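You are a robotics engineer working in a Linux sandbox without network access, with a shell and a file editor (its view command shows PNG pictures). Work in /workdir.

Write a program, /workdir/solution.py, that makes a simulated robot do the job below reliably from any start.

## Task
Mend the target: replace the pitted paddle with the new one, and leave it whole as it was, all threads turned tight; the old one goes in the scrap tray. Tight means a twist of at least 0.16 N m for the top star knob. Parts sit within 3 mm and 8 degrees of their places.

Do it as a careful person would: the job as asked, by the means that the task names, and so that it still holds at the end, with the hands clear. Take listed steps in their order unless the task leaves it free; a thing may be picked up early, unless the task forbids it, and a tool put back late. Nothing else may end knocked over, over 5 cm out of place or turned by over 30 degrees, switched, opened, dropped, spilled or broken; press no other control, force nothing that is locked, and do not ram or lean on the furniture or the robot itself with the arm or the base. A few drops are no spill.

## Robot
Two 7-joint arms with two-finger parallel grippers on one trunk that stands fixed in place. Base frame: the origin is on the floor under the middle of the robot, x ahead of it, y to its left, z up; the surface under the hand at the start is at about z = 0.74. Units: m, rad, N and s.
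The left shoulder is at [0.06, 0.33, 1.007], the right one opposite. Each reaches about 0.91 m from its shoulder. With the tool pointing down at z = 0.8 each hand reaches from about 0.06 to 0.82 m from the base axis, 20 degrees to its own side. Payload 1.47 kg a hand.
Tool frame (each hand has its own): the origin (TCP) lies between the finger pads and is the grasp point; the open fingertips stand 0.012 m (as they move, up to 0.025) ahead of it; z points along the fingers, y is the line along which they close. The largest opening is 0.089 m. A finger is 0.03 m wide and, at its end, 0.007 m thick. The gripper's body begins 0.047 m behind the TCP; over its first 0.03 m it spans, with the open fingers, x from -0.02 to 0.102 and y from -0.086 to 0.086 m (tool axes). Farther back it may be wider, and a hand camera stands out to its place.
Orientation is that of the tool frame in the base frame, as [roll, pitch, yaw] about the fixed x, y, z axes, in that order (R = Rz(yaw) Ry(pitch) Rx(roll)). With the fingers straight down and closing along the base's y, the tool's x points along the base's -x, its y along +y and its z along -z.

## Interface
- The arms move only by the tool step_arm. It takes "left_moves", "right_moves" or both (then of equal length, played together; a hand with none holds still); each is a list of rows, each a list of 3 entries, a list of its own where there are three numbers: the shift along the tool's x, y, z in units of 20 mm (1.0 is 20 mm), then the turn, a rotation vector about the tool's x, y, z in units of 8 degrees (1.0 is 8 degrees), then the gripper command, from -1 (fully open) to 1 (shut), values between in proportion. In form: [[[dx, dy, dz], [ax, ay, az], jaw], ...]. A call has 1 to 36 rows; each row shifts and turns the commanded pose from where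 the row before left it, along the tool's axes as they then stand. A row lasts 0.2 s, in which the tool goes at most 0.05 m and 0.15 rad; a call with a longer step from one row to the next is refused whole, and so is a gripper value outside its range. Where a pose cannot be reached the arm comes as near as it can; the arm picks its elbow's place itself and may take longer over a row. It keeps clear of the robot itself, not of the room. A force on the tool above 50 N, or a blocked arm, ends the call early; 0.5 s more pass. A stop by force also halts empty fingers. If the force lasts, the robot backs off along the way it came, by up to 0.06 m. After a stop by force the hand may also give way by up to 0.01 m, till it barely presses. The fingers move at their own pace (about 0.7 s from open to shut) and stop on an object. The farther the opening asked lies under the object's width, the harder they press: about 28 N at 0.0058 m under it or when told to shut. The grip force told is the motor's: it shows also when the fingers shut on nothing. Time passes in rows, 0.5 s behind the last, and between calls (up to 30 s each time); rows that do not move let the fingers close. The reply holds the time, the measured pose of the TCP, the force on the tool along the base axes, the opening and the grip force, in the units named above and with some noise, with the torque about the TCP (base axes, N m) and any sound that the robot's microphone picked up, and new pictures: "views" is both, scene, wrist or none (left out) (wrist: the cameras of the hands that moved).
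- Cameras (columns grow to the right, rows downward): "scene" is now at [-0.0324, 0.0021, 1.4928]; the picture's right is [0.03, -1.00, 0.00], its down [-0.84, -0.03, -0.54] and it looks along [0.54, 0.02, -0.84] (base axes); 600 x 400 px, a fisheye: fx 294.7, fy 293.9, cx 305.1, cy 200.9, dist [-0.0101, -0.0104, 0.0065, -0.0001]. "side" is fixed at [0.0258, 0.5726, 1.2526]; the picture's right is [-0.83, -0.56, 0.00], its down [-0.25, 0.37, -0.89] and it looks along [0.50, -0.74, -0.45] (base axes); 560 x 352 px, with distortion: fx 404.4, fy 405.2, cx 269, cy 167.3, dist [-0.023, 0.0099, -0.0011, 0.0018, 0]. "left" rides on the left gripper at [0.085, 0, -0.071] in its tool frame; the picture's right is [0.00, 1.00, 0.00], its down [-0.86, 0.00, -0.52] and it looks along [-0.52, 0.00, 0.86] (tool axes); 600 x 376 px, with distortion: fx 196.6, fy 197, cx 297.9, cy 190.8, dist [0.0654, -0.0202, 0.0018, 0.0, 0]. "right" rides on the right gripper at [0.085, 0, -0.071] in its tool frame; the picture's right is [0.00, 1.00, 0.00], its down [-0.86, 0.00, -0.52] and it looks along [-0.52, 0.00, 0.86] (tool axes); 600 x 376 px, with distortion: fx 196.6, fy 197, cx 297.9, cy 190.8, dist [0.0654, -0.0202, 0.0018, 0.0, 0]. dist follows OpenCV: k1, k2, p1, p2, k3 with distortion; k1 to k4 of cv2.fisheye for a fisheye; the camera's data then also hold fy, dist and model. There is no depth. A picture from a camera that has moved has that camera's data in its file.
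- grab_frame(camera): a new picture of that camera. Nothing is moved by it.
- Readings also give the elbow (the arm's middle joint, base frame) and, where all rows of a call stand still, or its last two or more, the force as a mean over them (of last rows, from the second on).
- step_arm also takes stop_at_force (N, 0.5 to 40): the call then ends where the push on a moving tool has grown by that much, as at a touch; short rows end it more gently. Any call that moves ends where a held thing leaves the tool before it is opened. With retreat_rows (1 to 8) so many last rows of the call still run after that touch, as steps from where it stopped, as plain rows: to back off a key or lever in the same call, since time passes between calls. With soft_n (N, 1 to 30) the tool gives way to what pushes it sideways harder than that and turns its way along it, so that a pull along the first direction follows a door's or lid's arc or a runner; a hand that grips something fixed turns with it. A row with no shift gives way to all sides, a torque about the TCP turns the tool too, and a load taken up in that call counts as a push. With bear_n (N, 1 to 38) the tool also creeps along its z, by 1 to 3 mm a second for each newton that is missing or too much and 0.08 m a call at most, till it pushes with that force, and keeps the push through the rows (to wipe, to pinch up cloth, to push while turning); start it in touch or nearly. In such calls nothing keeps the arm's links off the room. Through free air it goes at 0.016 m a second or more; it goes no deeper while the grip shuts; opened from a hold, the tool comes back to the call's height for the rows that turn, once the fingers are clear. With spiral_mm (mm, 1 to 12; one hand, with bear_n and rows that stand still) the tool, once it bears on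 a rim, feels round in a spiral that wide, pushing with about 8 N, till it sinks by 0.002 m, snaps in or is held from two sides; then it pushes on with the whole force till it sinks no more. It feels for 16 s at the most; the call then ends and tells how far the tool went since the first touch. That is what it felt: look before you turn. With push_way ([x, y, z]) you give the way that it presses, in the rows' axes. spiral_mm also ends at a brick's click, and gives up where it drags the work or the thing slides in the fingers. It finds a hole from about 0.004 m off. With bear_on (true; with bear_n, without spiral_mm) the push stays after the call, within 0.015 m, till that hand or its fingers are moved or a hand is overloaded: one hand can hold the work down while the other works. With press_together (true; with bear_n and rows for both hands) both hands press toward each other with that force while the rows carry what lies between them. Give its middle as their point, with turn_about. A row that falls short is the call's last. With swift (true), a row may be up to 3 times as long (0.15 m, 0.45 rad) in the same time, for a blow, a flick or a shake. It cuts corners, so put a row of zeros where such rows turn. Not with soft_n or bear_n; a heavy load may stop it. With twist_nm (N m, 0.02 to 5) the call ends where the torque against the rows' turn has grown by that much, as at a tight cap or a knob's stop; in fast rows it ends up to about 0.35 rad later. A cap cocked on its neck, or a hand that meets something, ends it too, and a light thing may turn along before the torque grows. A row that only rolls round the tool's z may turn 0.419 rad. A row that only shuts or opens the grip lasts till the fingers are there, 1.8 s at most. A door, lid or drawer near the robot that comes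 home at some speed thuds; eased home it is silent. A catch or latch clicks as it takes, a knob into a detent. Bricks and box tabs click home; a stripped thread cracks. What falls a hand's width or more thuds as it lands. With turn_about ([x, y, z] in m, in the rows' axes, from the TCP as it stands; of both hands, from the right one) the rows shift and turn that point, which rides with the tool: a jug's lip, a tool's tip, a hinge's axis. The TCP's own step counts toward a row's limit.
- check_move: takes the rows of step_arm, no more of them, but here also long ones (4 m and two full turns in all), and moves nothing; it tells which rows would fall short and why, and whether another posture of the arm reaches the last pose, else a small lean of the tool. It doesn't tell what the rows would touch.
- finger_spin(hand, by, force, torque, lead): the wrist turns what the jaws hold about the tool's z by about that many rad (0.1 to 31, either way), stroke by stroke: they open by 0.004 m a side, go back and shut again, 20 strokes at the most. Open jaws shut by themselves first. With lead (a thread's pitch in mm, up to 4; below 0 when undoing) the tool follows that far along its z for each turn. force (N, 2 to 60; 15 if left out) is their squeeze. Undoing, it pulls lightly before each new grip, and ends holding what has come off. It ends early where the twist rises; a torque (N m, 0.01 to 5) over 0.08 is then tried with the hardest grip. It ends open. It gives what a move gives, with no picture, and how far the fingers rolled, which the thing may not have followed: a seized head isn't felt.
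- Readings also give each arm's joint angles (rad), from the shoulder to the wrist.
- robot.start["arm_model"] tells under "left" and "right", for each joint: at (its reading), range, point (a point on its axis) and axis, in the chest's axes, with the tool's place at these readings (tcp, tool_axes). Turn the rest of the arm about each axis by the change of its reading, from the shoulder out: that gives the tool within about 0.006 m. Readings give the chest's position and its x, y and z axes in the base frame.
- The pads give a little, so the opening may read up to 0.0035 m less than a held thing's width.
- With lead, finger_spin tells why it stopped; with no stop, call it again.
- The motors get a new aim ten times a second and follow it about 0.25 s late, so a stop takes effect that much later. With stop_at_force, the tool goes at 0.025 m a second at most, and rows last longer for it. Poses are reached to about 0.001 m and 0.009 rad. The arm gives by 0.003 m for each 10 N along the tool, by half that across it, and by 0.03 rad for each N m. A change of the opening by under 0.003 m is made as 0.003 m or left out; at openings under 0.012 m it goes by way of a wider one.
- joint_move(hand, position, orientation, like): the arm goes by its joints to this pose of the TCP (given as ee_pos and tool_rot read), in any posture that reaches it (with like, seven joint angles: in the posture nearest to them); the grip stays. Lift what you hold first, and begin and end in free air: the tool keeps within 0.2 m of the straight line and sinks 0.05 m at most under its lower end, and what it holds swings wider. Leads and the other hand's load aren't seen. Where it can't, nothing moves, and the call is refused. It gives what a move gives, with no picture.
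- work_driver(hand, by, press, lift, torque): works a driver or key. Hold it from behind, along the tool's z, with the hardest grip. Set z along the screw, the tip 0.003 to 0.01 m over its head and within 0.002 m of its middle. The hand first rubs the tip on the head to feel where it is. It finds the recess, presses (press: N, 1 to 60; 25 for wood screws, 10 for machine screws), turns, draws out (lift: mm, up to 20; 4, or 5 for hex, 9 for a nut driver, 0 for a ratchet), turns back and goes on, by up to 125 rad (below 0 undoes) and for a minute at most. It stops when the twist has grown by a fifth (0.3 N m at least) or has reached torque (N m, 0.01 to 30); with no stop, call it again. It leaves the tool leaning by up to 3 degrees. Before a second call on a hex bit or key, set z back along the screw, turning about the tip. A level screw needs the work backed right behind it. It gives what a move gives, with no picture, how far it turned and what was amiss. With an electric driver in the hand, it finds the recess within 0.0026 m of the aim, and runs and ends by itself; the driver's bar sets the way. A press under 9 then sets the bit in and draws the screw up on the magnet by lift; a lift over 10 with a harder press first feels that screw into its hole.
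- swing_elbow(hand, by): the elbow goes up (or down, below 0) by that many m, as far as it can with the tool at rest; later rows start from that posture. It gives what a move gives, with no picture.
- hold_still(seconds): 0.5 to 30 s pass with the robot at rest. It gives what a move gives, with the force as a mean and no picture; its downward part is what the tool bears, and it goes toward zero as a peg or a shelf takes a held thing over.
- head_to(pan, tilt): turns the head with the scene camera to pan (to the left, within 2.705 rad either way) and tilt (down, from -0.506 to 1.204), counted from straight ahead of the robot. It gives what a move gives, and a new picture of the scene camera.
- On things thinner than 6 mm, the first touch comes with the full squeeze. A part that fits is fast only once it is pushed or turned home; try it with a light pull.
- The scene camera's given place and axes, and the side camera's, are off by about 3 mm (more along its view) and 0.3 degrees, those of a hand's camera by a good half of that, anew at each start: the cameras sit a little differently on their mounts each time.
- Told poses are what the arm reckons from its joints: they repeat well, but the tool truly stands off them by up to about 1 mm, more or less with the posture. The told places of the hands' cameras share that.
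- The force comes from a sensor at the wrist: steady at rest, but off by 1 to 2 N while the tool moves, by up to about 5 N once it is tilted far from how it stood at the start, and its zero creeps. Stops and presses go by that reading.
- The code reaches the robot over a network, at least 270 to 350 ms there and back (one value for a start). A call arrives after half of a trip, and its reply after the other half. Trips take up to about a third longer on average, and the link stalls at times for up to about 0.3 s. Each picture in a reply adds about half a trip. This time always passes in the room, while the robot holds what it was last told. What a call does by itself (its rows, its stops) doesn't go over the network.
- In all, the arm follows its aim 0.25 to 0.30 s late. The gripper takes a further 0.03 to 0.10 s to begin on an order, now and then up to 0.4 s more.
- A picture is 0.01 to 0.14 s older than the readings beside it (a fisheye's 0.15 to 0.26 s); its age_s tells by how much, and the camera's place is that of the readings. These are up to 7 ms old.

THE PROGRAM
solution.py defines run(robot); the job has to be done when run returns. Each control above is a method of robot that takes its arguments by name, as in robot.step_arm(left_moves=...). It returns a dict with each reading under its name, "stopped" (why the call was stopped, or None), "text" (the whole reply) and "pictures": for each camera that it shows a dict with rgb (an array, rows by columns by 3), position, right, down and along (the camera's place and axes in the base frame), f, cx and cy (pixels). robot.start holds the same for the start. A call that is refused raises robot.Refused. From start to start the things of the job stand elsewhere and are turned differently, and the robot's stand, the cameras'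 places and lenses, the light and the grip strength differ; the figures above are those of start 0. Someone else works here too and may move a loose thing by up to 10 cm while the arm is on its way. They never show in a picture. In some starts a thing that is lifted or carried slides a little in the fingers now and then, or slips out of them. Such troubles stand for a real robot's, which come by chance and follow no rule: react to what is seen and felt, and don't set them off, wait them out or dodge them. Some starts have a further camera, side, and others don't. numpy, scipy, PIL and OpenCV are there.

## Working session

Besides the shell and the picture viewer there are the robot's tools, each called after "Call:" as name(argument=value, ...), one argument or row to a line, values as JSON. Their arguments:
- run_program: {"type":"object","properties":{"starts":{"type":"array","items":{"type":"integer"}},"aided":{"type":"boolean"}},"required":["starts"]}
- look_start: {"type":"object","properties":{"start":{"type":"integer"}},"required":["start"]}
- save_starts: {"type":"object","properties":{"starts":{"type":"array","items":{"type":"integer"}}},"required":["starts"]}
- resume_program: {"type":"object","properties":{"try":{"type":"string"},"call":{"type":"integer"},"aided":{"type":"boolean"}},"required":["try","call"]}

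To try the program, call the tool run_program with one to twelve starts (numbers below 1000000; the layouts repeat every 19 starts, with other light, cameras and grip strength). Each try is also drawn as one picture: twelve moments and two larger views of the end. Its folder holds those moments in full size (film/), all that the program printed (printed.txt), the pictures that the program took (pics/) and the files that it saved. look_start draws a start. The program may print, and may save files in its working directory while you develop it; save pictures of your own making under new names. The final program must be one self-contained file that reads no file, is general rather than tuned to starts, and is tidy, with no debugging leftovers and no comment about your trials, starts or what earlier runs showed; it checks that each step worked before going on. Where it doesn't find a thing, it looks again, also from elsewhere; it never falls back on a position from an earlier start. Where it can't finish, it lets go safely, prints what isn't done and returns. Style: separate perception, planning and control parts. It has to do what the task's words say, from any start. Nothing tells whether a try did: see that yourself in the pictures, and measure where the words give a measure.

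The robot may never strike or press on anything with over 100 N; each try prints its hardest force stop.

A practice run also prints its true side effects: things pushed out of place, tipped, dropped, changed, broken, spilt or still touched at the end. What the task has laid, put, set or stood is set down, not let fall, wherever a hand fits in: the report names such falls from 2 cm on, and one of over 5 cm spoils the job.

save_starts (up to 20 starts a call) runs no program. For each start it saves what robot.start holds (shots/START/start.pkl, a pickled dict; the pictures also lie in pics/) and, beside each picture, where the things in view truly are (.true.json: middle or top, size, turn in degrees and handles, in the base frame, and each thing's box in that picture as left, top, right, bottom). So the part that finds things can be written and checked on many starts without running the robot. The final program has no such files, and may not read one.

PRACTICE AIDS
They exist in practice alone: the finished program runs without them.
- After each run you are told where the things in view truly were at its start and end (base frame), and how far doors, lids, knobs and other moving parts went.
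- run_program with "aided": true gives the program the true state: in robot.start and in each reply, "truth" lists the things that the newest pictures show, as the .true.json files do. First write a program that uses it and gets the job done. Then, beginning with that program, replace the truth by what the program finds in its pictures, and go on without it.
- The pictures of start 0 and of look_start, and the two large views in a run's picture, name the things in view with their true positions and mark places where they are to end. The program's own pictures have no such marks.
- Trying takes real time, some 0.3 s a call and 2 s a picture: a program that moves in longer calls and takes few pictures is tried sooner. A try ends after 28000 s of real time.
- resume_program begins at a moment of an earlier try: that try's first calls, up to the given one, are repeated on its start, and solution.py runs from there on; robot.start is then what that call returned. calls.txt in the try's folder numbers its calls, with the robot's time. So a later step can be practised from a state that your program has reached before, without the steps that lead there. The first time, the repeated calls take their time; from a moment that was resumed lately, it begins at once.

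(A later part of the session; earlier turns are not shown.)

View /workdir/pics/a.png

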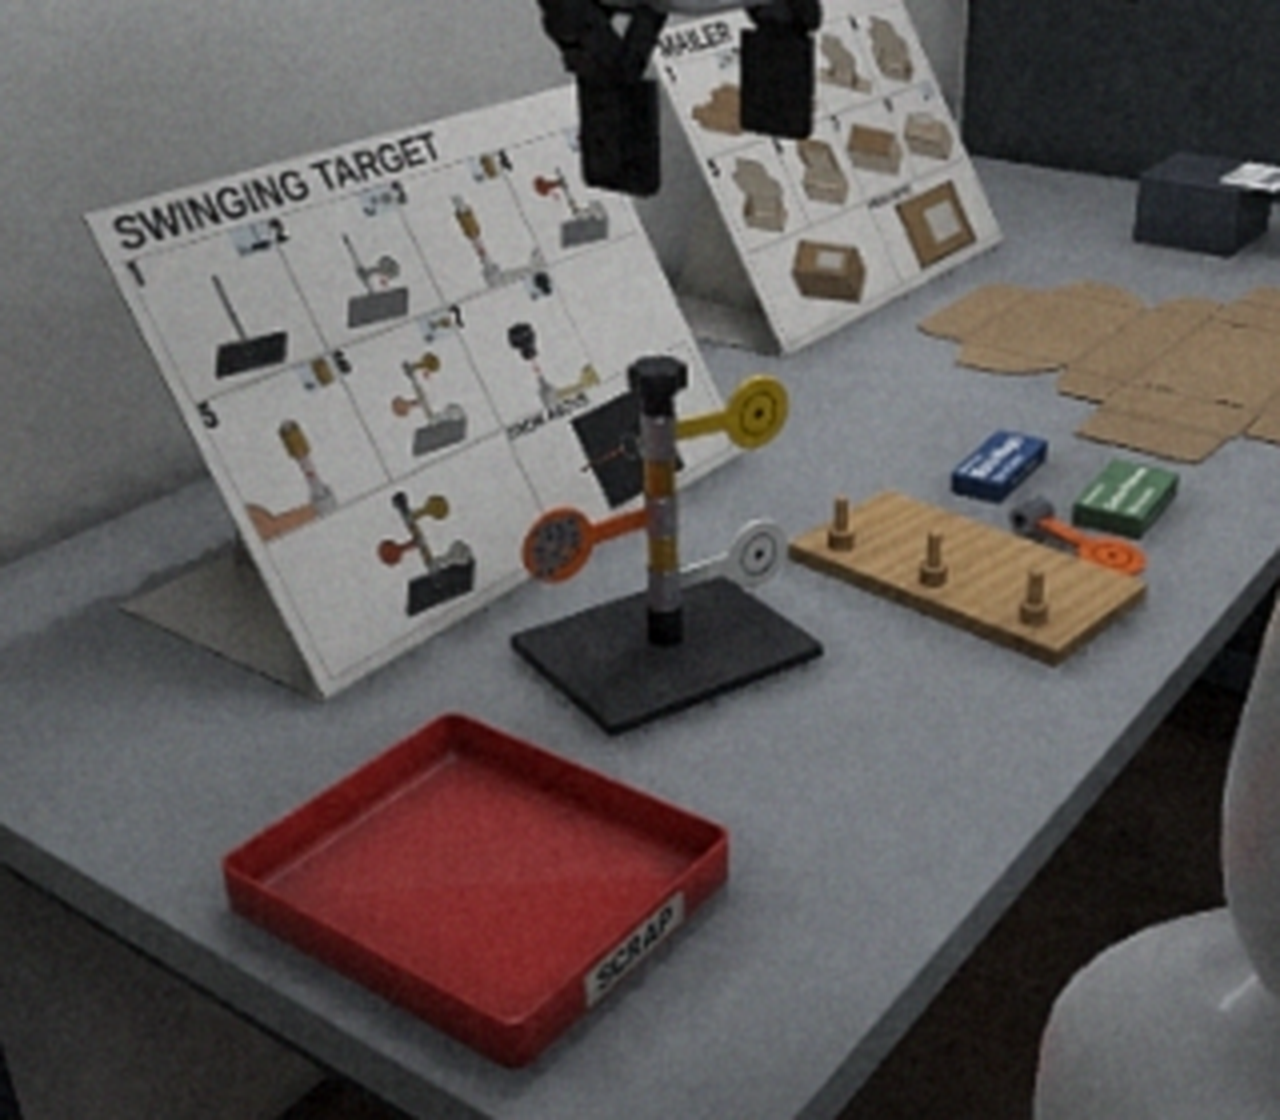

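View /workdir/pics/b.png

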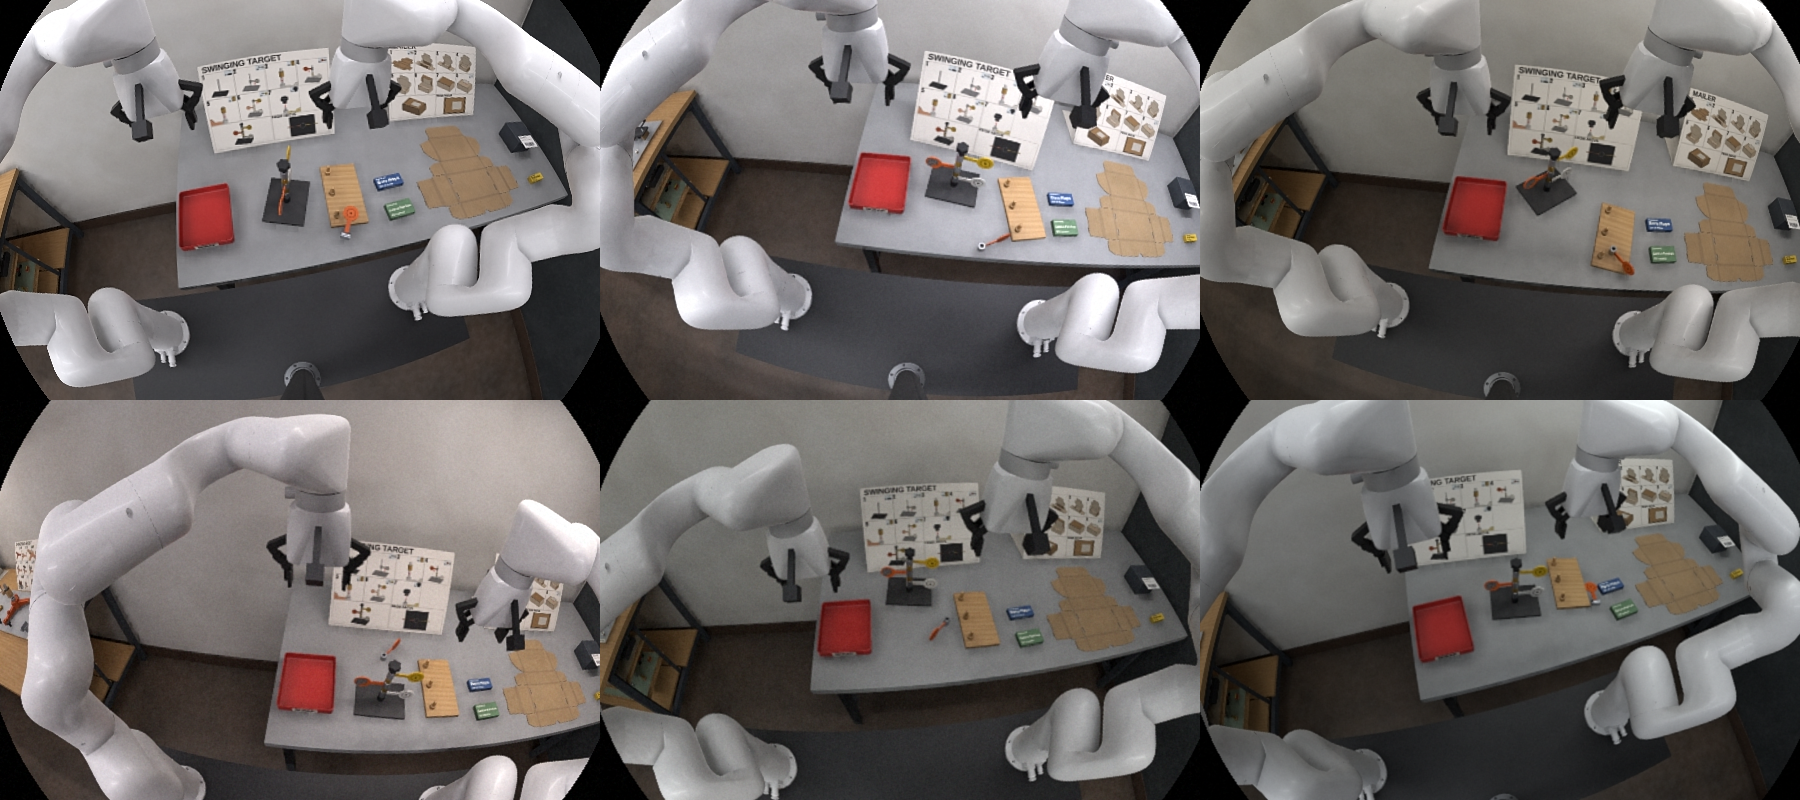

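```bash
cd /workdir; cat > dump.py <<'E'
import json,pickle,glob,sys
for s in sorted(int(p.split('/')[1]) for p in glob.glob('shots/*')):
    d=pickle.load(open(f'shots/{s}/start.pkl','rb'))
    th={}
    for f in glob.glob(f'shots/{s}/pics/*.true.json'):
        for t in json.load(open(f))['things']:
            if 'centre' in t:
                if 'size' not in t: print('odd',t); continue
                th[t['name']]=t
    g=lambda n: (f"{th[n]['centre'][:2] if n!='new paddle' else th[n]['centre']} {th[n]['yaw']:.0f}" + (f" t{th[n]['tilt']}" if n=='new paddle' else '')) if n in th else '-'
    print(s,len(d['pictures']),'stand',g('target stand'),'| new',g('new paddle'),'| block',g('wooden peg block'),'| tray',g('scrap tray'))
E
python3 dump.py; python3 -c "
from PIL import Image
import os
ims=[Image.open(f'shots/{i}/pics/000_scene.png') for i in range(7,19)]
W=Image.new('RGB',(1800,1200))
for i,im in enumerate(ims): W.paste(im.crop((75,0,525,400)),((i%4)*450,(i//4)*400))
W.save('pics/b.png')
"
```

```text
0 4 stand [0.546, -0.087] -110 | new [0.398, -0.357, 0.746] 168 t90 | block [0.442, -0.272] -97 | tray [0.485, 0.14] -90
1 4 stand [0.392, -0.056] -19 | new [0.284, -0.213, 0.756] -28 t93 | block [0.383, -0.225] -94 | tray [0.385, 0.19] -90
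2 4 stand [0.454, -0.076] -98 | new [0.278, -0.196, 0.759] -65 t7 | block [0.402, -0.288] -80 | tray [0.435, 0.14] -90
3 4 stand [0.478, -0.062] -51 | new [0.257, -0.282, 0.773] -141 t7 | block [0.34, -0.273] -101 | tray [0.385, 0.14] -90
4 4 stand [0.395, -0.177] -94 | new [0.576, -0.223, 0.759] -43 t7 | block [0.44, -0.37] -90 | tray [0.435, 0.04] -90
5 4 stand [0.621, -0.07] -98 | new [0.453, -0.145, 0.759] 136 t7 | block - | tray [0.485, 0.14] -90
6 4 stand [0.474, -0.197] -100 | new [0.437, -0.456, 0.746] -12 t90 | block [0.504, -0.391] -101 | tray [0.435, 0.04] -90
7 4 stand [0.372, -0.078] -105 | new [0.262, -0.24, 0.759] -100 t7 | block [0.39, -0.27] -90 | tray [0.385, 0.14] -90
8 4 stand [0.478, -0.116] -94 | new [0.61, -0.265, 0.759] -34 t7 | block - | tray -
9 4 stand [0.488, -0.082] -72 | new [0.443, -0.276, 0.773] 179 t7 | block [0.42, -0.284] -106 | tray [0.435, 0.14] -90
10 4 stand [0.628, -0.038] -87 | new [0.487, -0.199, 0.765] 147 t4 | block [0.558, -0.235] -75 | tray -
11 4 stand [0.622, -0.082] -98 | new [0.478, -0.295, 0.765] -166 t4 | block [0.615, -0.288] -103 | tray [0.535, 0.14] -90
12 4 stand [0.532, -0.103] -55 | new [0.453, -0.315, 0.773] -105 t7 | block [0.51, -0.311] -90 | tray [0.535, 0.14] -90
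13 4 stand [0.467, -0.065] -131 | new [0.656, -0.154, 0.759] -52 t7 | block - | tray -
odd {'name': 'mailer left inner wall', 'centre': [0.33, -0.708, 0.741], 'handles': [[0.33, -0.688, 0.741]], 'moves': 'turns', 'axis': [1.0, 0.0, 0.0], 'pivot': [0.33, -0.737, 0.741], 'now': 0.0, 'shut_open': [90.0, 0.0], 'box': [396, 325, 468, 356]}
odd {'name': 'mailer left inner wall', 'centre': [0.33, -0.708, 0.741], 'handles': [[0.33, -0.688, 0.741]], 'moves': 'turns', 'axis': [1.0, 0.0, 0.0], 'pivot': [0.33, -0.737, 0.741], 'now': 0.0, 'shut_open': [90.0, 0.0], 'box': [396, 221, 426, 246]}
odd {'name': 'mailer left inner wall', 'centre': [0.33, -0.708, 0.741], 'handles': [[0.33, -0.688, 0.741]], 'moves': 'turns', 'axis': [1.0, 0.0, 0.0], 'pivot': [0.33, -0.737, 0.741], 'now': 0.0, 'shut_open': [90.0, 0.0], 'box': [132, 62, 184, 125]}
odd {'name': 'mailer left inner wall', 'centre': [0.33, -0.708, 0.741], 'handles': [[0.33, -0.688, 0.741]], 'moves': 'turns', 'axis': [1.0, 0.0, 0.0], 'pivot': [0.33, -0.737, 0.741], 'now': 0.0, 'shut_open': [90.0, 0.0], 'box': [-21, 86, 32, 136]}
14 4 stand [0.475, -0.221] -96 | new [0.315, -0.508, 0.746] -159 t90 | block [0.398, -0.424] -92 | tray [0.385, -0.01] -90
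15 4 stand [0.581, -0.154] -96 | new [0.524, -0.026, 0.759] -9 t7 | block - | tray [0.535, 0.09] -90
16 4 stand [0.559, -0.15] -98 | new [0.405, -0.349, 0.755] 104 t90 | block [0.399, -0.32] -84 | tray [0.435, 0.09] -90
17 4 stand [0.47, -0.083] -70 | new [0.332, -0.106, 0.759] 151 t7 | block [0.39, -0.27] -90 | tray [0.385, 0.14] -90
18 4 stand [0.392, -0.096] -113 | new [0.51, -0.321, 0.773] -43 t7 | block - | tray [0.435, 0.14] -90
```

View /workdir/pics/b.png

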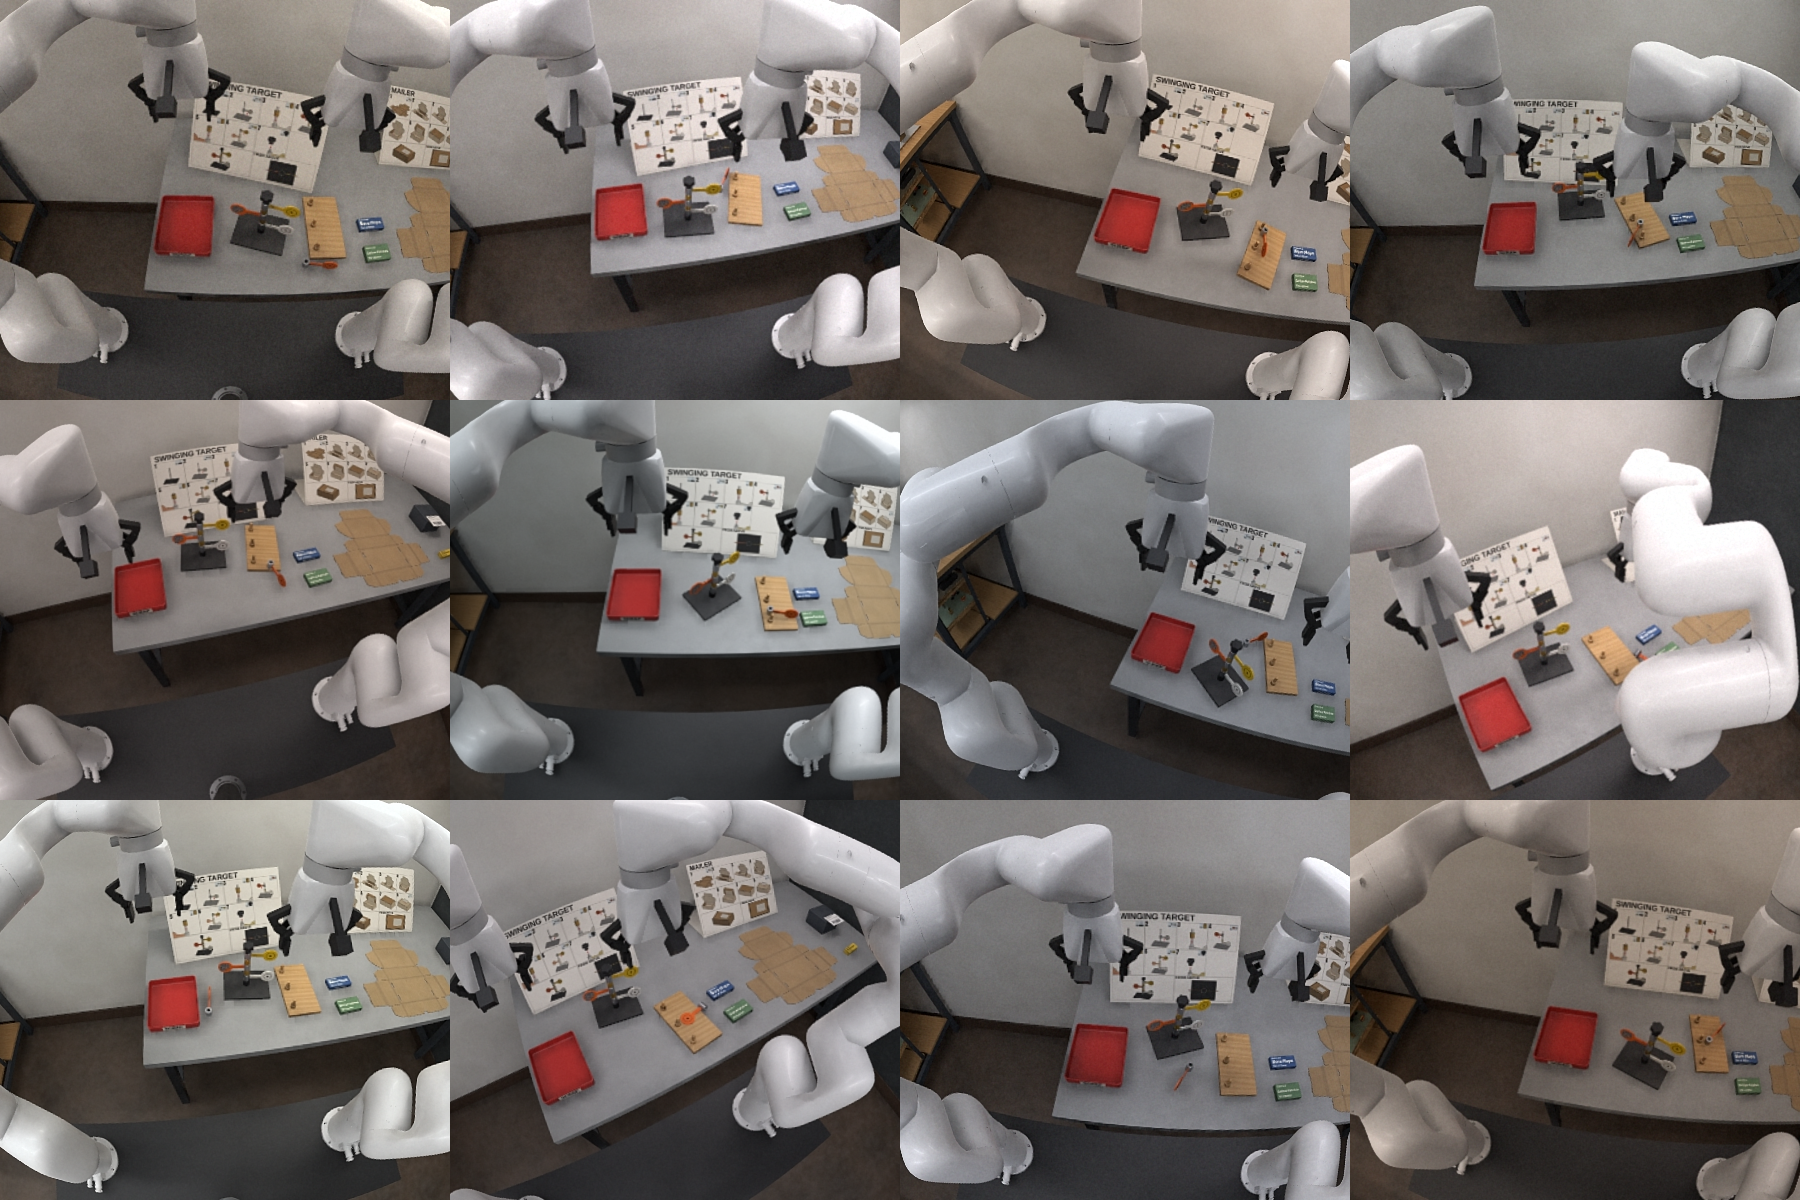

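```bash
mkdir -p /workdir/dev && cd /workdir && cat > dev/base.py <<'E'
import numpy as np, cv2, time, pickle, os
from scipy.spatial.transform import Rotation as Rot
np.set_printoptions(precision=4, suppress=True, linewidth=200)
DOWN = np.diag([-1., 1., -1.])
def rz(a): return Rot.from_euler('z', a, degrees=True).as_matrix()
def ry(a): return Rot.from_euler('y', a, degrees=True).as_matrix()
def rx(a): return Rot.from_euler('x', a, degrees=True).as_matrix()
CAM = np.array([0.085, 0, -0.071]); AL = np.array([-0.52, 0, 0.86]) / np.hypot(.52, .86)
class Bot:
    def __init__(s, robot):
        s.r = robot; s.last = robot.start
        s.jaw = {h: 1 - 2 * min(1, s.last[h + '_grip_width'] / 0.0888) for h in ('left', 'right')}
    def pose(s, h):
        return np.array(s.last[h + '_ee_pos']), Rot.from_euler('xyz', s.last[h + '_tool_rot']).as_matrix()
    def rows(s, h, p1, R1, jaw, step=0.04, turn=0.14):
        p, R = s.pose(h)
        rv = Rot.from_matrix(R.T @ R1).as_rotvec()
        n = max(1, int(np.ceil(max(np.linalg.norm(p1 - p) / step, np.linalg.norm(rv) / turn))))
        out = []
        for i in range(n):
            Ri = R @ Rot.from_rotvec(rv * i / n).as_matrix()
            out.append([list(Ri.T @ (p1 - p) / n / 0.02), list(np.degrees(rv / n) / 8), float(jaw)])
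        return out
    def go(s, h, p1, R1=None, jaw=None, step=0.04, turn=0.14, say=True, pad=0, **kw):
        if R1 is None: R1 = s.pose(h)[1]
        if jaw is not None: s.jaw[h] = jaw
        p1 = np.array(p1, float)
        rows = s.rows(h, p1, R1, s.jaw[h], step, turn) + [[[0,0,0],[0,0,0],s.jaw[h]]] * pad
        while rows:
            s.last = s.r.step_arm(**{h + '_moves': rows[:36]}, **kw); rows = rows[36:]
            if s.last['stopped']: break
        p, R = s.pose(h)
        if say: print('go', h, p, 'err', (p - p1) * 1000, np.degrees(Rot.from_matrix(R @ R1.T).as_rotvec()).round(2), 'F', s.last[h + '_contact_force'], 'w', s.last[h + '_grip_width'], s.last['stopped'], 't', s.last['time_s'])
        return s.last
    def grip(s, h, width, **kw):
        s.jaw[h] = 1 - 2 * width / 0.0888
        s.last = s.r.step_arm(**{h + '_moves': [[[0,0,0],[0,0,0],s.jaw[h]]]}, **kw)
        print('grip', h, width, s.last[h + '_grip_width'], s.last[h + '_gripper_force'], s.last[h + '_contact_force'], s.last[h + '_ft_torque'], s.last['stopped'])
        return s.last
    def look(s, h, target, dist, R, **kw):
        p = np.array(target) - R @ (CAM + AL * dist)
        return s.go(h, p, R, views='wrist', **kw)
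def thing(rep, name):
    for t in rep['truth']['things'] if isinstance(rep['truth'], dict) else rep['truth']:
        if t['name'] == name and 'centre' in t: return t
E
cat > dev/e1.py <<'E'
def run(robot):
    b = Bot(robot)
    print(type(robot.start['truth']), os.getcwd(), os.listdir('.'))
    S = np.array([0.546, -0.087, 0.85])
    b.go('left', [0.35, 0.3, 1.1])
    print(b.last['text'])
    b.look('right', [0.546, -0.087, 0.92], 0.17, DOWN)
    b.look('right', [0.72, -0.087, 0.88], 0.24, ry(-20) @ DOWN)
    b.go('right', [0.40, -0.10, 1.0], ry(-30) @ DOWN)
    b.look('right', S, 0.19, rz(-20) @ ry(-40) @ DOWN)
    b.go('right', [0.40, -0.2, 1.0], DOWN)
    b.look('right', [0.44, -0.26, 0.77], 0.19, rz(0) @ DOWN)
    b.go('right', [0.398, -0.357, 0.82], rz(-12) @ DOWN, views='wrist')
    b.go('right', [0.35, -0.357, 0.82], rz(-12) @ ry(25) @ DOWN, views='wrist')
    b.go('right', [0.398, -0.34, 0.86], rz(78) @ DOWN)
    b.go('right', [0.398, -0.34, 0.81], rz(78) @ DOWN, views='wrist')
    b.go('right', [0.44, -0.24, 0.83], rz(83) @ ry(-20) @ DOWN, views='both')
    b.go('right', [0.35, -0.25, 1.05], DOWN)
    b.grip('right', 0.02, views='wrist')
    b.grip('right', 0.0, views='both')
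    print(b.last['text'])
E
cat dev/base.py dev/e1.py > solution.py
```

```text
(no output)
```

Call:
run_program(
  starts=[0],
  aided=true,
)

```text
start 0: the program ran to its end; ended at 31 s after 15 calls; force stops 0; side effects: none; picture: runs/002_start0/film.png
truly, at the start (base frame, m): target stand middle [0.546, -0.087, 0.826], turned -110.0 degrees; white paddle middle [0.532, -0.125, 0.789], turned -110.0 degrees; brass sleeve middle [0.546, -0.087, 0.813], turned -110.0 degrees; new paddle middle [0.398, -0.357, 0.746], turned 168.0 degrees; brass sleeve middle [0.546, -0.086, 0.861], turned -110.0 degrees; yellow paddle middle [0.532, -0.125, 0.884], turned -110.0 degrees; top star knob middle [0.546, -0.087, 0.914], turned -110.0 degrees; pitted paddle middle [0.56, -0.049, 0.837], turned 70.0 degrees; scrap tray top [0.485, 0.14, 0.744], turned -90.0 degrees; scrap tray middle [0.485, 0.14, 0.755], turned -90.0 degrees; wooden peg block middle [0.442, -0.272, 0.765], turned -97.0 degrees
truly, at the end (base frame, m): target stand middle [0.546, -0.087, 0.826], turned -110.0 degrees; white paddle middle [0.532, -0.125, 0.789], turned -110.0 degrees; brass sleeve middle [0.546, -0.087, 0.813], turned -110.0 degrees; new paddle middle [0.398, -0.357, 0.746], turned 168.0 degrees; brass sleeve middle [0.546, -0.086, 0.861], turned -110.0 degrees; yellow paddle middle [0.532, -0.125, 0.884], turned -110.0 degrees; top star knob middle [0.546, -0.087, 0.914], turned -110.0 degrees; pitted paddle middle [0.56, -0.049, 0.837], turned 70.0 degrees; scrap tray top [0.485, 0.14, 0.744], turned -90.0 degrees; wooden peg block middle [0.442, -0.272, 0.765], turned -97.0 degrees; patch pack middle [0.395, -0.43, 0.749], turned -86.0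 degrees; mop box middle [0.495, -0.43, 0.748], turned -86.0 degrees; scrap tray middle [0.485, 0.14, 0.755], turned -90.0 degrees; mailer left inner wall middle [0.43, -0.558, 0.741], turned to 0.0 degrees (shut 90.0, open 0.0)
truly, parts that move: mailer left inner wall turns from 90 (shut) to 0 (open) degrees: 0 at the start, 0 to 0 on the way, 0 at the end; mailer left wall top turns from 90 (shut) to 0 (open) degrees: 0 at the start, 0 to 0 on the way, 0 at the end; mailer left outer wall turns from 90 (shut) to 0 (open) degrees: -0 at the start, -0 to -0 on the way, -0 at the end; mailer left front ear turns from 90 (shut) to 0 (open) degrees: -0 at the start, -0 to -0 on the way, -0 at the end
1.0]]
head pan, tilt: [0.031, 1.0]
go right [ 0.543  -0.0875  0.9953] err [-0.0387 -0.5     0.8256] [0.03 0.11 0.03] F [0.1, 0.4, -0.1] w 0.0888 None t 5.2
go right [ 0.6373 -0.0866  0.9925] err [ 0.0769  0.4    -0.3713] [ 0.09 -0.11 -0.17] F [0.1, 0.1, 0.3] w 0.0888 None t 7.6
go right [ 0.4002 -0.1008  1.    ] err [ 0.2 -0.8  0. ] [-0.03 -0.19 -0.11] F [0.7, 0.2, 0.3] w 0.0888 None t 9.8
go right [ 0.4803 -0.0634  0.9117] err [-0.7972 -0.0227  0.094 ] [0.04 0.18 0.18] F [0.7, 0.3, 0.9] w 0.0888 None t 11.6
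go right [ 0.4001 -0.2003  1.0003] err [ 0.1 -0.3  0.3] [ 0.02 -0.29  0.09] F [-0.3, 0.6, -0.1] w 0.0888 None t 13.9
go right [ 0.426  -0.2597  0.862 ] err [-0.6903  0.3     0.4109] [-0.09  0.4   0.21] F [0.1, 0.3, 0.0] w 0.0888 None t 15.7
go right [ 0.397  -0.3575  0.8193] err [-1.  -0.5 -0.7] [ 0.15 -0.27 -0.52] F [-0.1, 0.3, 0.2] w 0.0888 None t 17.3
go right [ 0.3504 -0.357   0.8208] err [0.4 0.  0.8] [-0.14  0.24  0.08] F [-0.7, 0.1, -0.1] w 0.0888 None t 19.3
go right [ 0.3867 -0.344   0.8506] err [-11.3  -4.   -9.4] [ -3.94   5.6  -22.26] F [-0.3, 0.2, 0.2] w 0.0888 None t 22.4
go right [ 0.3853 -0.3417  0.8501] err [-12.7  -1.7  40.1] [ -4.21   5.61 -21.63] F [-0.1, 0.5, 0.1] w 0.0888 None t 23.4
go right [ 0.3864 -0.3399  0.8501] err [-53.6 -99.9  20.1] [-22.89  12.56 -25.59] F [0.3, 0.2, 0.1] w 0.0888 None t 24.6
go right [ 0.3489 -0.2497  1.05  ] err [-1.1  0.3  0. ] [-0.32  0.11  0.09] F [-0.1, 0.7, 0.0] w 0.0888 None t 27.3
grip right 0.02 0.0204 0.0 [0.0, 0.5, 0.2] [-0.07, -0.01, 0.0] None
grip right 0.0 0.0 19.9 [0.0, 0.5, 0.1] [-0.08, 0.0, 0.0] None
time_s: 30.4
left_ee_pos: [0.3496, 0.2996, 1.1001]
left_tool_rot: [3.141, 0.002, -3.141]
left_contact_force: [-0.1, -0.1, 0.3]
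left_mean force: [-0.06, -0.07, 0.27]
left_ft_torque: [0.0, -0.01, 0.01]
left_grip_width: 0.0888
left_gripper_force: 0.1
left_joint angles: [0.696, -0.696, -0.38, 2.206, -0.241, 1.593, -2.751]
left_elbow: [-0.0428, 0.441, 1.2631]
right_ee_pos: [0.3492, -0.2497, 1.0495]
right_tool_rot: [-3.136, -0.003, -3.138]
right_contact_force: [0.0, 0.5, 0.1]
right_mean force: [-0.06, 0.41, 0.05]
right_ft_torque: [-0.08, 0.0, 0.0]
right_grip_width: 0.0
right_gripper_force: 19.9
right_joint angles: [1.874, -1.325, -0.771, 2.248, -0.822, 1.976, -1.901]
right_elbow: [0.177, -0.5811, 1.115]
right joints allow a turn about the tool's z of: [6.283, -1.745]
chest position: [0.0, 0.0002, 1.0072]
chest axes: [[1.0, 0.0, 0.0], [0.0, 1.0, 0.0], [0.0, 0.0, 1.0]]
head pan, tilt: [0.031, 1.0]
```

```bash
cd /workdir; ls -R runs | head -70; head -30 runs/002_start0/printed.txt | cut -c1-200; cat runs/002_start0/calls.txt | cut -c1-250 | head -20
```

```text
runs:
002_start0

runs/002_start0:
calls.txt
film
film.png
pics
printed.txt
solution.py

runs/002_start0/film:
00_0s.png
01_5s.png
02_5s.png
03_12s.png
04_17s.png
05_17s.png
06_22s.png
07_22s.png
08_25s.png
09_30s.png
10_30s.png
11_31s.png

runs/002_start0/pics:
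000_left.json
000_left.png
000_right.json
000_right.png
000_scene.json
000_scene.png
000_side.json
000_side.png
002_right.json
002_right.png
004_right.json
004_right.png
006_right.json
006_right.png
009_right.json
009_right.png
010_right.json
010_right.png
012_right.json
012_right.png
015_right.json
015_right.png
016_right.json
016_right.png
016_scene.json
016_scene.png
018_right.json
018_right.png
019_right.json
019_right.png
019_scene.json
019_scene.png
<class 'list'> /workdir/runs/002_start0 ['.link', 'solution.py', 'printed.txt', 'pics']
go left [0.3493 0.3001 1.0997] err [-0.7  0.1 -0.3] [-0.18  0.    0.07] F [0.0, 0.0, 0.0] w 0.0888 None t 2.0
time_s: 2.0
left_ee_pos: [0.3493, 0.3001, 1.0997]
left_tool_rot: [-3.138, 0.002, -3.141]
left_contact_force: [0.0, 0.0, 0.0]
left_ft_torque: [0.0, -0.01, 0.01]
left_grip_width: 0.0888
left_gripper_force: 0.1
left_joint angles: [0.695, -0.7, -0.382, 2.208, -0.241, 1.592, -2.751]
left_elbow: [-0.044, 0.442, 1.263]
right_ee_pos: [0.3304, -0.2107, 1.1444]
right_tool_rot: [3.141, -0.002, -3.14]
right_contact_force: [-0.4, -0.2, 0.0]
right_ft_torque: [0.03, -0.06, 0.0]
right_grip_width: 0.0888
right_gripper_force: 0.1
right_joint angles: [1.126, -0.661, -0.431, 2.035, -0.262, 1.717, -2.403]
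right_elbow: [0.019, -0.468, 1.268]
left joints allow a turn about the tool's z of: [1.571, -6.283]
chest position: [0.0, 0.0002, 1.0072]
chest axes: [[1.0, 0.0, 0.0], [0.0, 1.0, 0.0], [0.0, 0.0, 1.0]]
head pan, tilt: [0.031, 1.0]
go right [ 0.543  -0.0875  0.9953] err [-0.0387 -0.5     0.8256] [0.03 0.11 0.03] F [0.1, 0.4, -0.1] w 0.0888 None t 5.2
go right [ 0.6373 -0.0866  0.9925] err [ 0.0769  0.4    -0.3713] [ 0.09 -0.11 -0.17] F [0.1, 0.1, 0.3] w 0.0888 None t 7.6
go right [ 0.4002 -0.1008  1.    ] err [ 0.2 -0.8  0. ] [-0.03 -0.19 -0.11] F [0.7, 0.2, 0.3] w 0.0888 None t 9.8
go right [ 0.4803 -0.0634  0.9117] err [-0.7972 -0.0227  0.094 ] [0.04 0.18 0.18] F [0.7, 0.3, 0.9] w 0.0888 None t 11.6
go right [ 0.4001 -0.2003  1.0003] err [ 0.1 -0.3  0.3] [ 0.02 -0.29  0.09] F [-0.3, 0.6, -0.1] w 0.0888 None t 13.9
go right [ 0.426  -0.2597  0.862 ] err [-0.6903  0.3     0.4109] [-0.09  0.4   0.21] F [0.1, 0.3, 0.0] w 0.0888 None t 15.7
go right [ 0.397  -0.3575  0.8193] err [-1.  -0.5 -0.7] [ 0.15 -0.27 -0.52] F [-0.1, 0.3, 0.2] w 0.0888 None t 17.3
1 2.0 s step_arm
2 5.2 s step_arm
3 7.6 s step_arm
4 9.8 s step_arm
5 11.6 s step_arm
6 13.9 s step_arm
7 15.7 s step_arm
8 17.3 s step_arm
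9 19.3 s step_arm
10 22.4 s step_arm
11 23.4 s step_arm
12 24.6 s step_arm
13 27.3 s step_arm
14 29.0 s step_arm
15 30.4 s step_arm
```

```bash
cd /workdir; cat > dev/mont.py <<'E'
import sys
from PIL import Image, ImageDraw
# usage: mont.py cols scale file[:x0,y0,x1,y1] ...
cols=int(sys.argv[1]); sc=float(sys.argv[2]); ims=[]
for a in sys.argv[3:]:
    f,_,c=a.partition(':'); im=Image.open(f).convert('RGB')
    if c: im=im.crop(tuple(map(int,c.split(','))))
    im=im.resize((int(im.width*sc),int(im.height*sc)),Image.LANCZOS)
    ImageDraw.Draw(im).text((2,2),f.split('/')[-1][:-4],fill=(255,255,0)); ims.append(im)
w=max(i.width for i in ims); h=max(i.height for i in ims)
W=Image.new('RGB',(w*min(cols,len(ims)),h*((len(ims)+cols-1)//cols)))
for k,i in enumerate(ims): W.paste(i,((k%cols)*w,(k//cols)*h))
W.save('/workdir/pics/m.png'); print(W.size)
E
P=runs/002_start0/pics; python3 dev/mont.py 2 1.5 $P/002_right.png $P/004_right.png $P/006_right.png $P/009_right.png $P/010_right.png $P/018_right.png
```

```text
(1800, 1692)
```

View /workdir/pics/m.png

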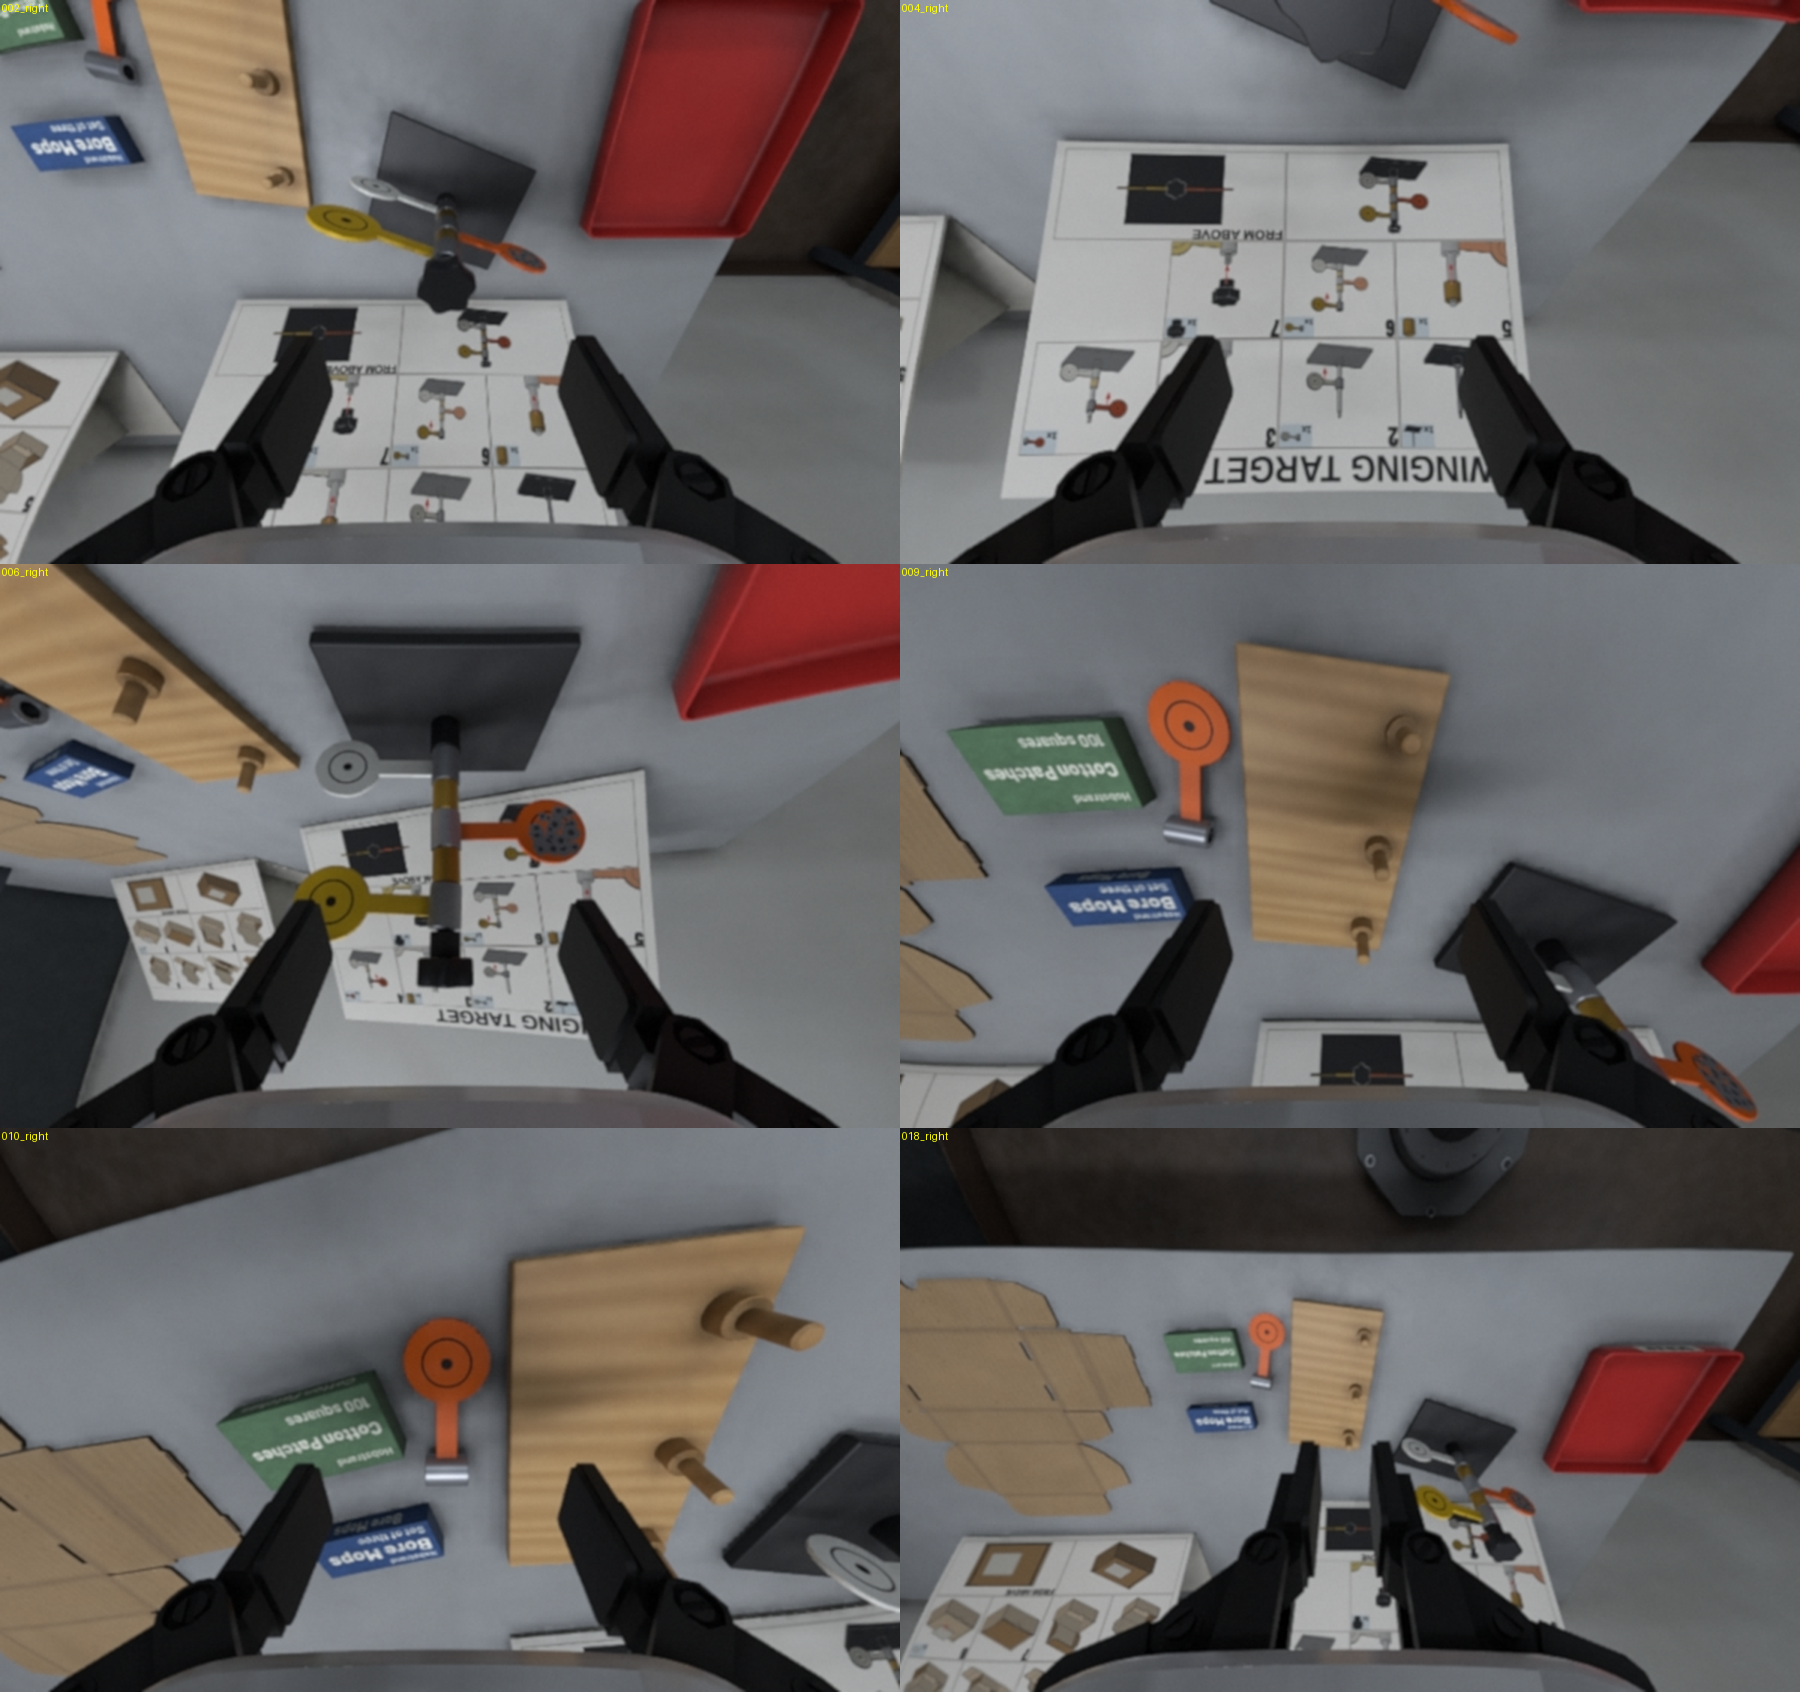

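```bash
cd /workdir; cat > dev/e2.py <<'E'
def short(rep):
    keep = [l for l in rep['text'].split('\n') if not l.startswith(('left_', 'right_', 'chest', 'head', 'truth'))]
    print('   |', ' / '.join(keep)[:600])
def run(robot):
    b = Bot(robot)
    b.go('left', [0.35, 0.3, 1.1])
    b.go('right', [0.42, -0.12, 0.85], DOWN)
    for w in (0.0888, 0.06, 0.045, 0.03, 0.018, 0.004):
        b.go('right', [0.42, -0.12, 0.772], DOWN, jaw=1 - 2 * w / 0.0888, say=False, pad=3)
        b.go('right', [0.42, -0.12, 0.745], DOWN, stop_at_force=2.0, step=0.001)
        short(b.last)
    b.go('right', [0.42, -0.12, 1.0], DOWN, jaw=1 - 2 * 0.055 / 0.0888)
    b.go('right', [0.546, -0.087, 0.98], rz(-90) @ DOWN)
    b.go('right', [0.546, -0.087, 0.935], rz(-90) @ DOWN, step=0.01, stop_at_force=5, views='wrist')
    b.grip('right', 0.02, views='wrist')
    for k in range(5):
        b.last = robot.finger_spin(hand='right', by=-31, force=30, lead=-1.0)
        print(b.pose('right')[0], b.last['right_tool_rot'], b.last['right_grip_width'], b.last['right_gripper_force'], b.last['right_contact_force'], b.last['stopped'], b.last['time_s'])
        short(b.last)
        r = robot.grab_frame(camera='right')
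        print([(t['name'], t['centre'], t['yaw']) for t in r['truth'] if 'centre' in t and 'yaw' in t])
        if b.last['right_gripper_force'] > 5: break
E
cat dev/base.py dev/e2.py > solution.py
```

```text
(no output)
```

Call:
run_program(
  starts=[0],
  aided=true,
)

```text
start 0: the program ran to its end; ended at 235 s after 24 calls; force stops 0; side effects: tree knob is still touched; picture: runs/003_start0/film.png
truly, at the start (base frame, m): target stand middle [0.546, -0.087, 0.826], turned -110.0 degrees; white paddle middle [0.532, -0.125, 0.789], turned -110.0 degrees; brass sleeve middle [0.546, -0.087, 0.813], turned -110.0 degrees; new paddle middle [0.398, -0.357, 0.746], turned 168.0 degrees; brass sleeve middle [0.546, -0.086, 0.861], turned -110.0 degrees; yellow paddle middle [0.532, -0.125, 0.884], turned -110.0 degrees; top star knob middle [0.546, -0.087, 0.914], turned -110.0 degrees; pitted paddle middle [0.56, -0.049, 0.837], turned 70.0 degrees; scrap tray top [0.485, 0.14, 0.744], turned -90.0 degrees; scrap tray middle [0.485, 0.14, 0.755], turned -90.0 degrees; wooden peg block middle [0.442, -0.272, 0.765], turned -97.0 degrees
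truly, at the end (base frame, m): target stand middle [0.546, -0.087, 0.826], turned -110.0 degrees; white paddle middle [0.532, -0.125, 0.789], turned -110.0 degrees; brass sleeve middle [0.546, -0.087, 0.813], turned -110.0 degrees; new paddle middle [0.398, -0.357, 0.746], turned 168.0 degrees; brass sleeve middle [0.546, -0.086, 0.861], turned -110.0 degrees; yellow paddle middle [0.532, -0.125, 0.884], turned -110.0 degrees; top star knob middle [0.545, -0.087, 0.927], turned -7.0 degrees; pitted paddle middle [0.56, -0.049, 0.836], turned 70.0 degrees; scrap tray top [0.485, 0.14, 0.744], turned -90.0 degrees; target leaflet middle [0.77, -0.142, 0.873], turned -90.0 degrees; wooden peg block middle [0.442, -0.272, 0.765], turned -97.0 degrees; scrap tray middle [0.485, 0.14, 0.755], turned -90.0 degrees; mop box middle [0.495, -0.43, 0.748], turned -86.0 degrees; patch pack middle [0.395, -0.43, 0.749], turned -86.0 degrees
truly, parts that move: mailer left inner wall turns from 90 (shut) to 0 (open) degrees: 0 at the start, 0 to 0 on the way, 0 at the end
t 0.02 0.0331 27.7 [-2.3, -1.4, 0.3] [-0.09, -0.02, 0.06] None
[ 0.5466 -0.0877  0.9381] [3.133, -0.011, 3.136] 0.0497 0.1 [0.3, 0.2, 0.0] None 108.7
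   | time_s: 108.7 / fingers rolled: -14.137 / strokes: 6
[('target stand', [0.546, -0.087, 0.826], -110.0), ('white paddle', [0.532, -0.125, 0.789], -110.0), ('brass sleeve', [0.546, -0.087, 0.813], -110.0), ('new paddle', [0.398, -0.357, 0.746], 168.0), ('brass sleeve', [0.546, -0.086, 0.861], -110.0), ('yellow paddle', [0.532, -0.125, 0.884], -110.0), ('top star knob', [0.546, -0.087, 0.917], -18.0), ('pitted paddle', [0.56, -0.049, 0.836], 70.0), ('target leaflet', [0.77, -0.142, 0.873], -90.0), ('wooden peg block', [0.442, -0.272, 0.765], -97.0), ('scrap tray', [0.485, 0.14, 0.755], -90.0), ('mop box', [0.495, -0.43, 0.748], -86.0), ('patch pack', [0.395, -0.43, 0.749], -86.0)]
[ 0.5464 -0.0873  0.9411] [-3.131, -0.01, -3.14] 0.0484 0.1 [-0.2, 0.6, 0.1] None 172.9
   | time_s: 172.9 / fingers rolled: -12.566 / strokes: 5
[('target stand', [0.546, -0.087, 0.826], -110.0), ('white paddle', [0.532, -0.125, 0.789], -110.0), ('brass sleeve', [0.546, -0.087, 0.813], -110.0), ('new paddle', [0.398, -0.357, 0.746], 168.0), ('brass sleeve', [0.546, -0.086, 0.861], -110.0), ('yellow paddle', [0.532, -0.125, 0.884], -110.0), ('top star knob', [0.546, -0.087, 0.919], -16.0), ('pitted paddle', [0.56, -0.049, 0.836], 70.0), ('target leaflet', [0.77, -0.142, 0.873], -90.0), ('wooden peg block', [0.442, -0.272, 0.765], -97.0), ('scrap tray', [0.485, 0.14, 0.755], -90.0), ('mop box', [0.495, -0.43, 0.748], -86.0), ('patch pack', [0.395, -0.43, 0.749], -86.0)]
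[ 0.5461 -0.0874  0.948 ] [-3.135, -0.01, -2.962] 0.0328 27.1 [-0.3, 0.3, -0.3] it has come off its thread and is still held 234.2
   | time_s: 234.2 / fingers rolled: -12.741 / strokes: 5 / stopped: it has come off its thread and is still held
[('target stand', [0.546, -0.087, 0.826], -110.0), ('white paddle', [0.532, -0.125, 0.789], -110.0), ('brass sleeve', [0.546, -0.087, 0.813], -110.0), ('new paddle', [0.398, -0.357, 0.746], 168.0), ('brass sleeve', [0.546, -0.086, 0.861], -110.0), ('yellow paddle', [0.532, -0.125, 0.884], -110.0), ('top star knob', [0.545, -0.087, 0.927], -7.0), ('pitted paddle', [0.56, -0.049, 0.836], 70.0), ('target leaflet', [0.77, -0.142, 0.873], -90.0), ('wooden peg block', [0.442, -0.272, 0.765], -97.0), ('scrap tray', [0.485, 0.14, 0.755], -90.0), ('mop box', [0.495, -0.43, 0.748], -86.0), ('patch pack', [0.395, -0.43, 0.749], -86.0)]
```

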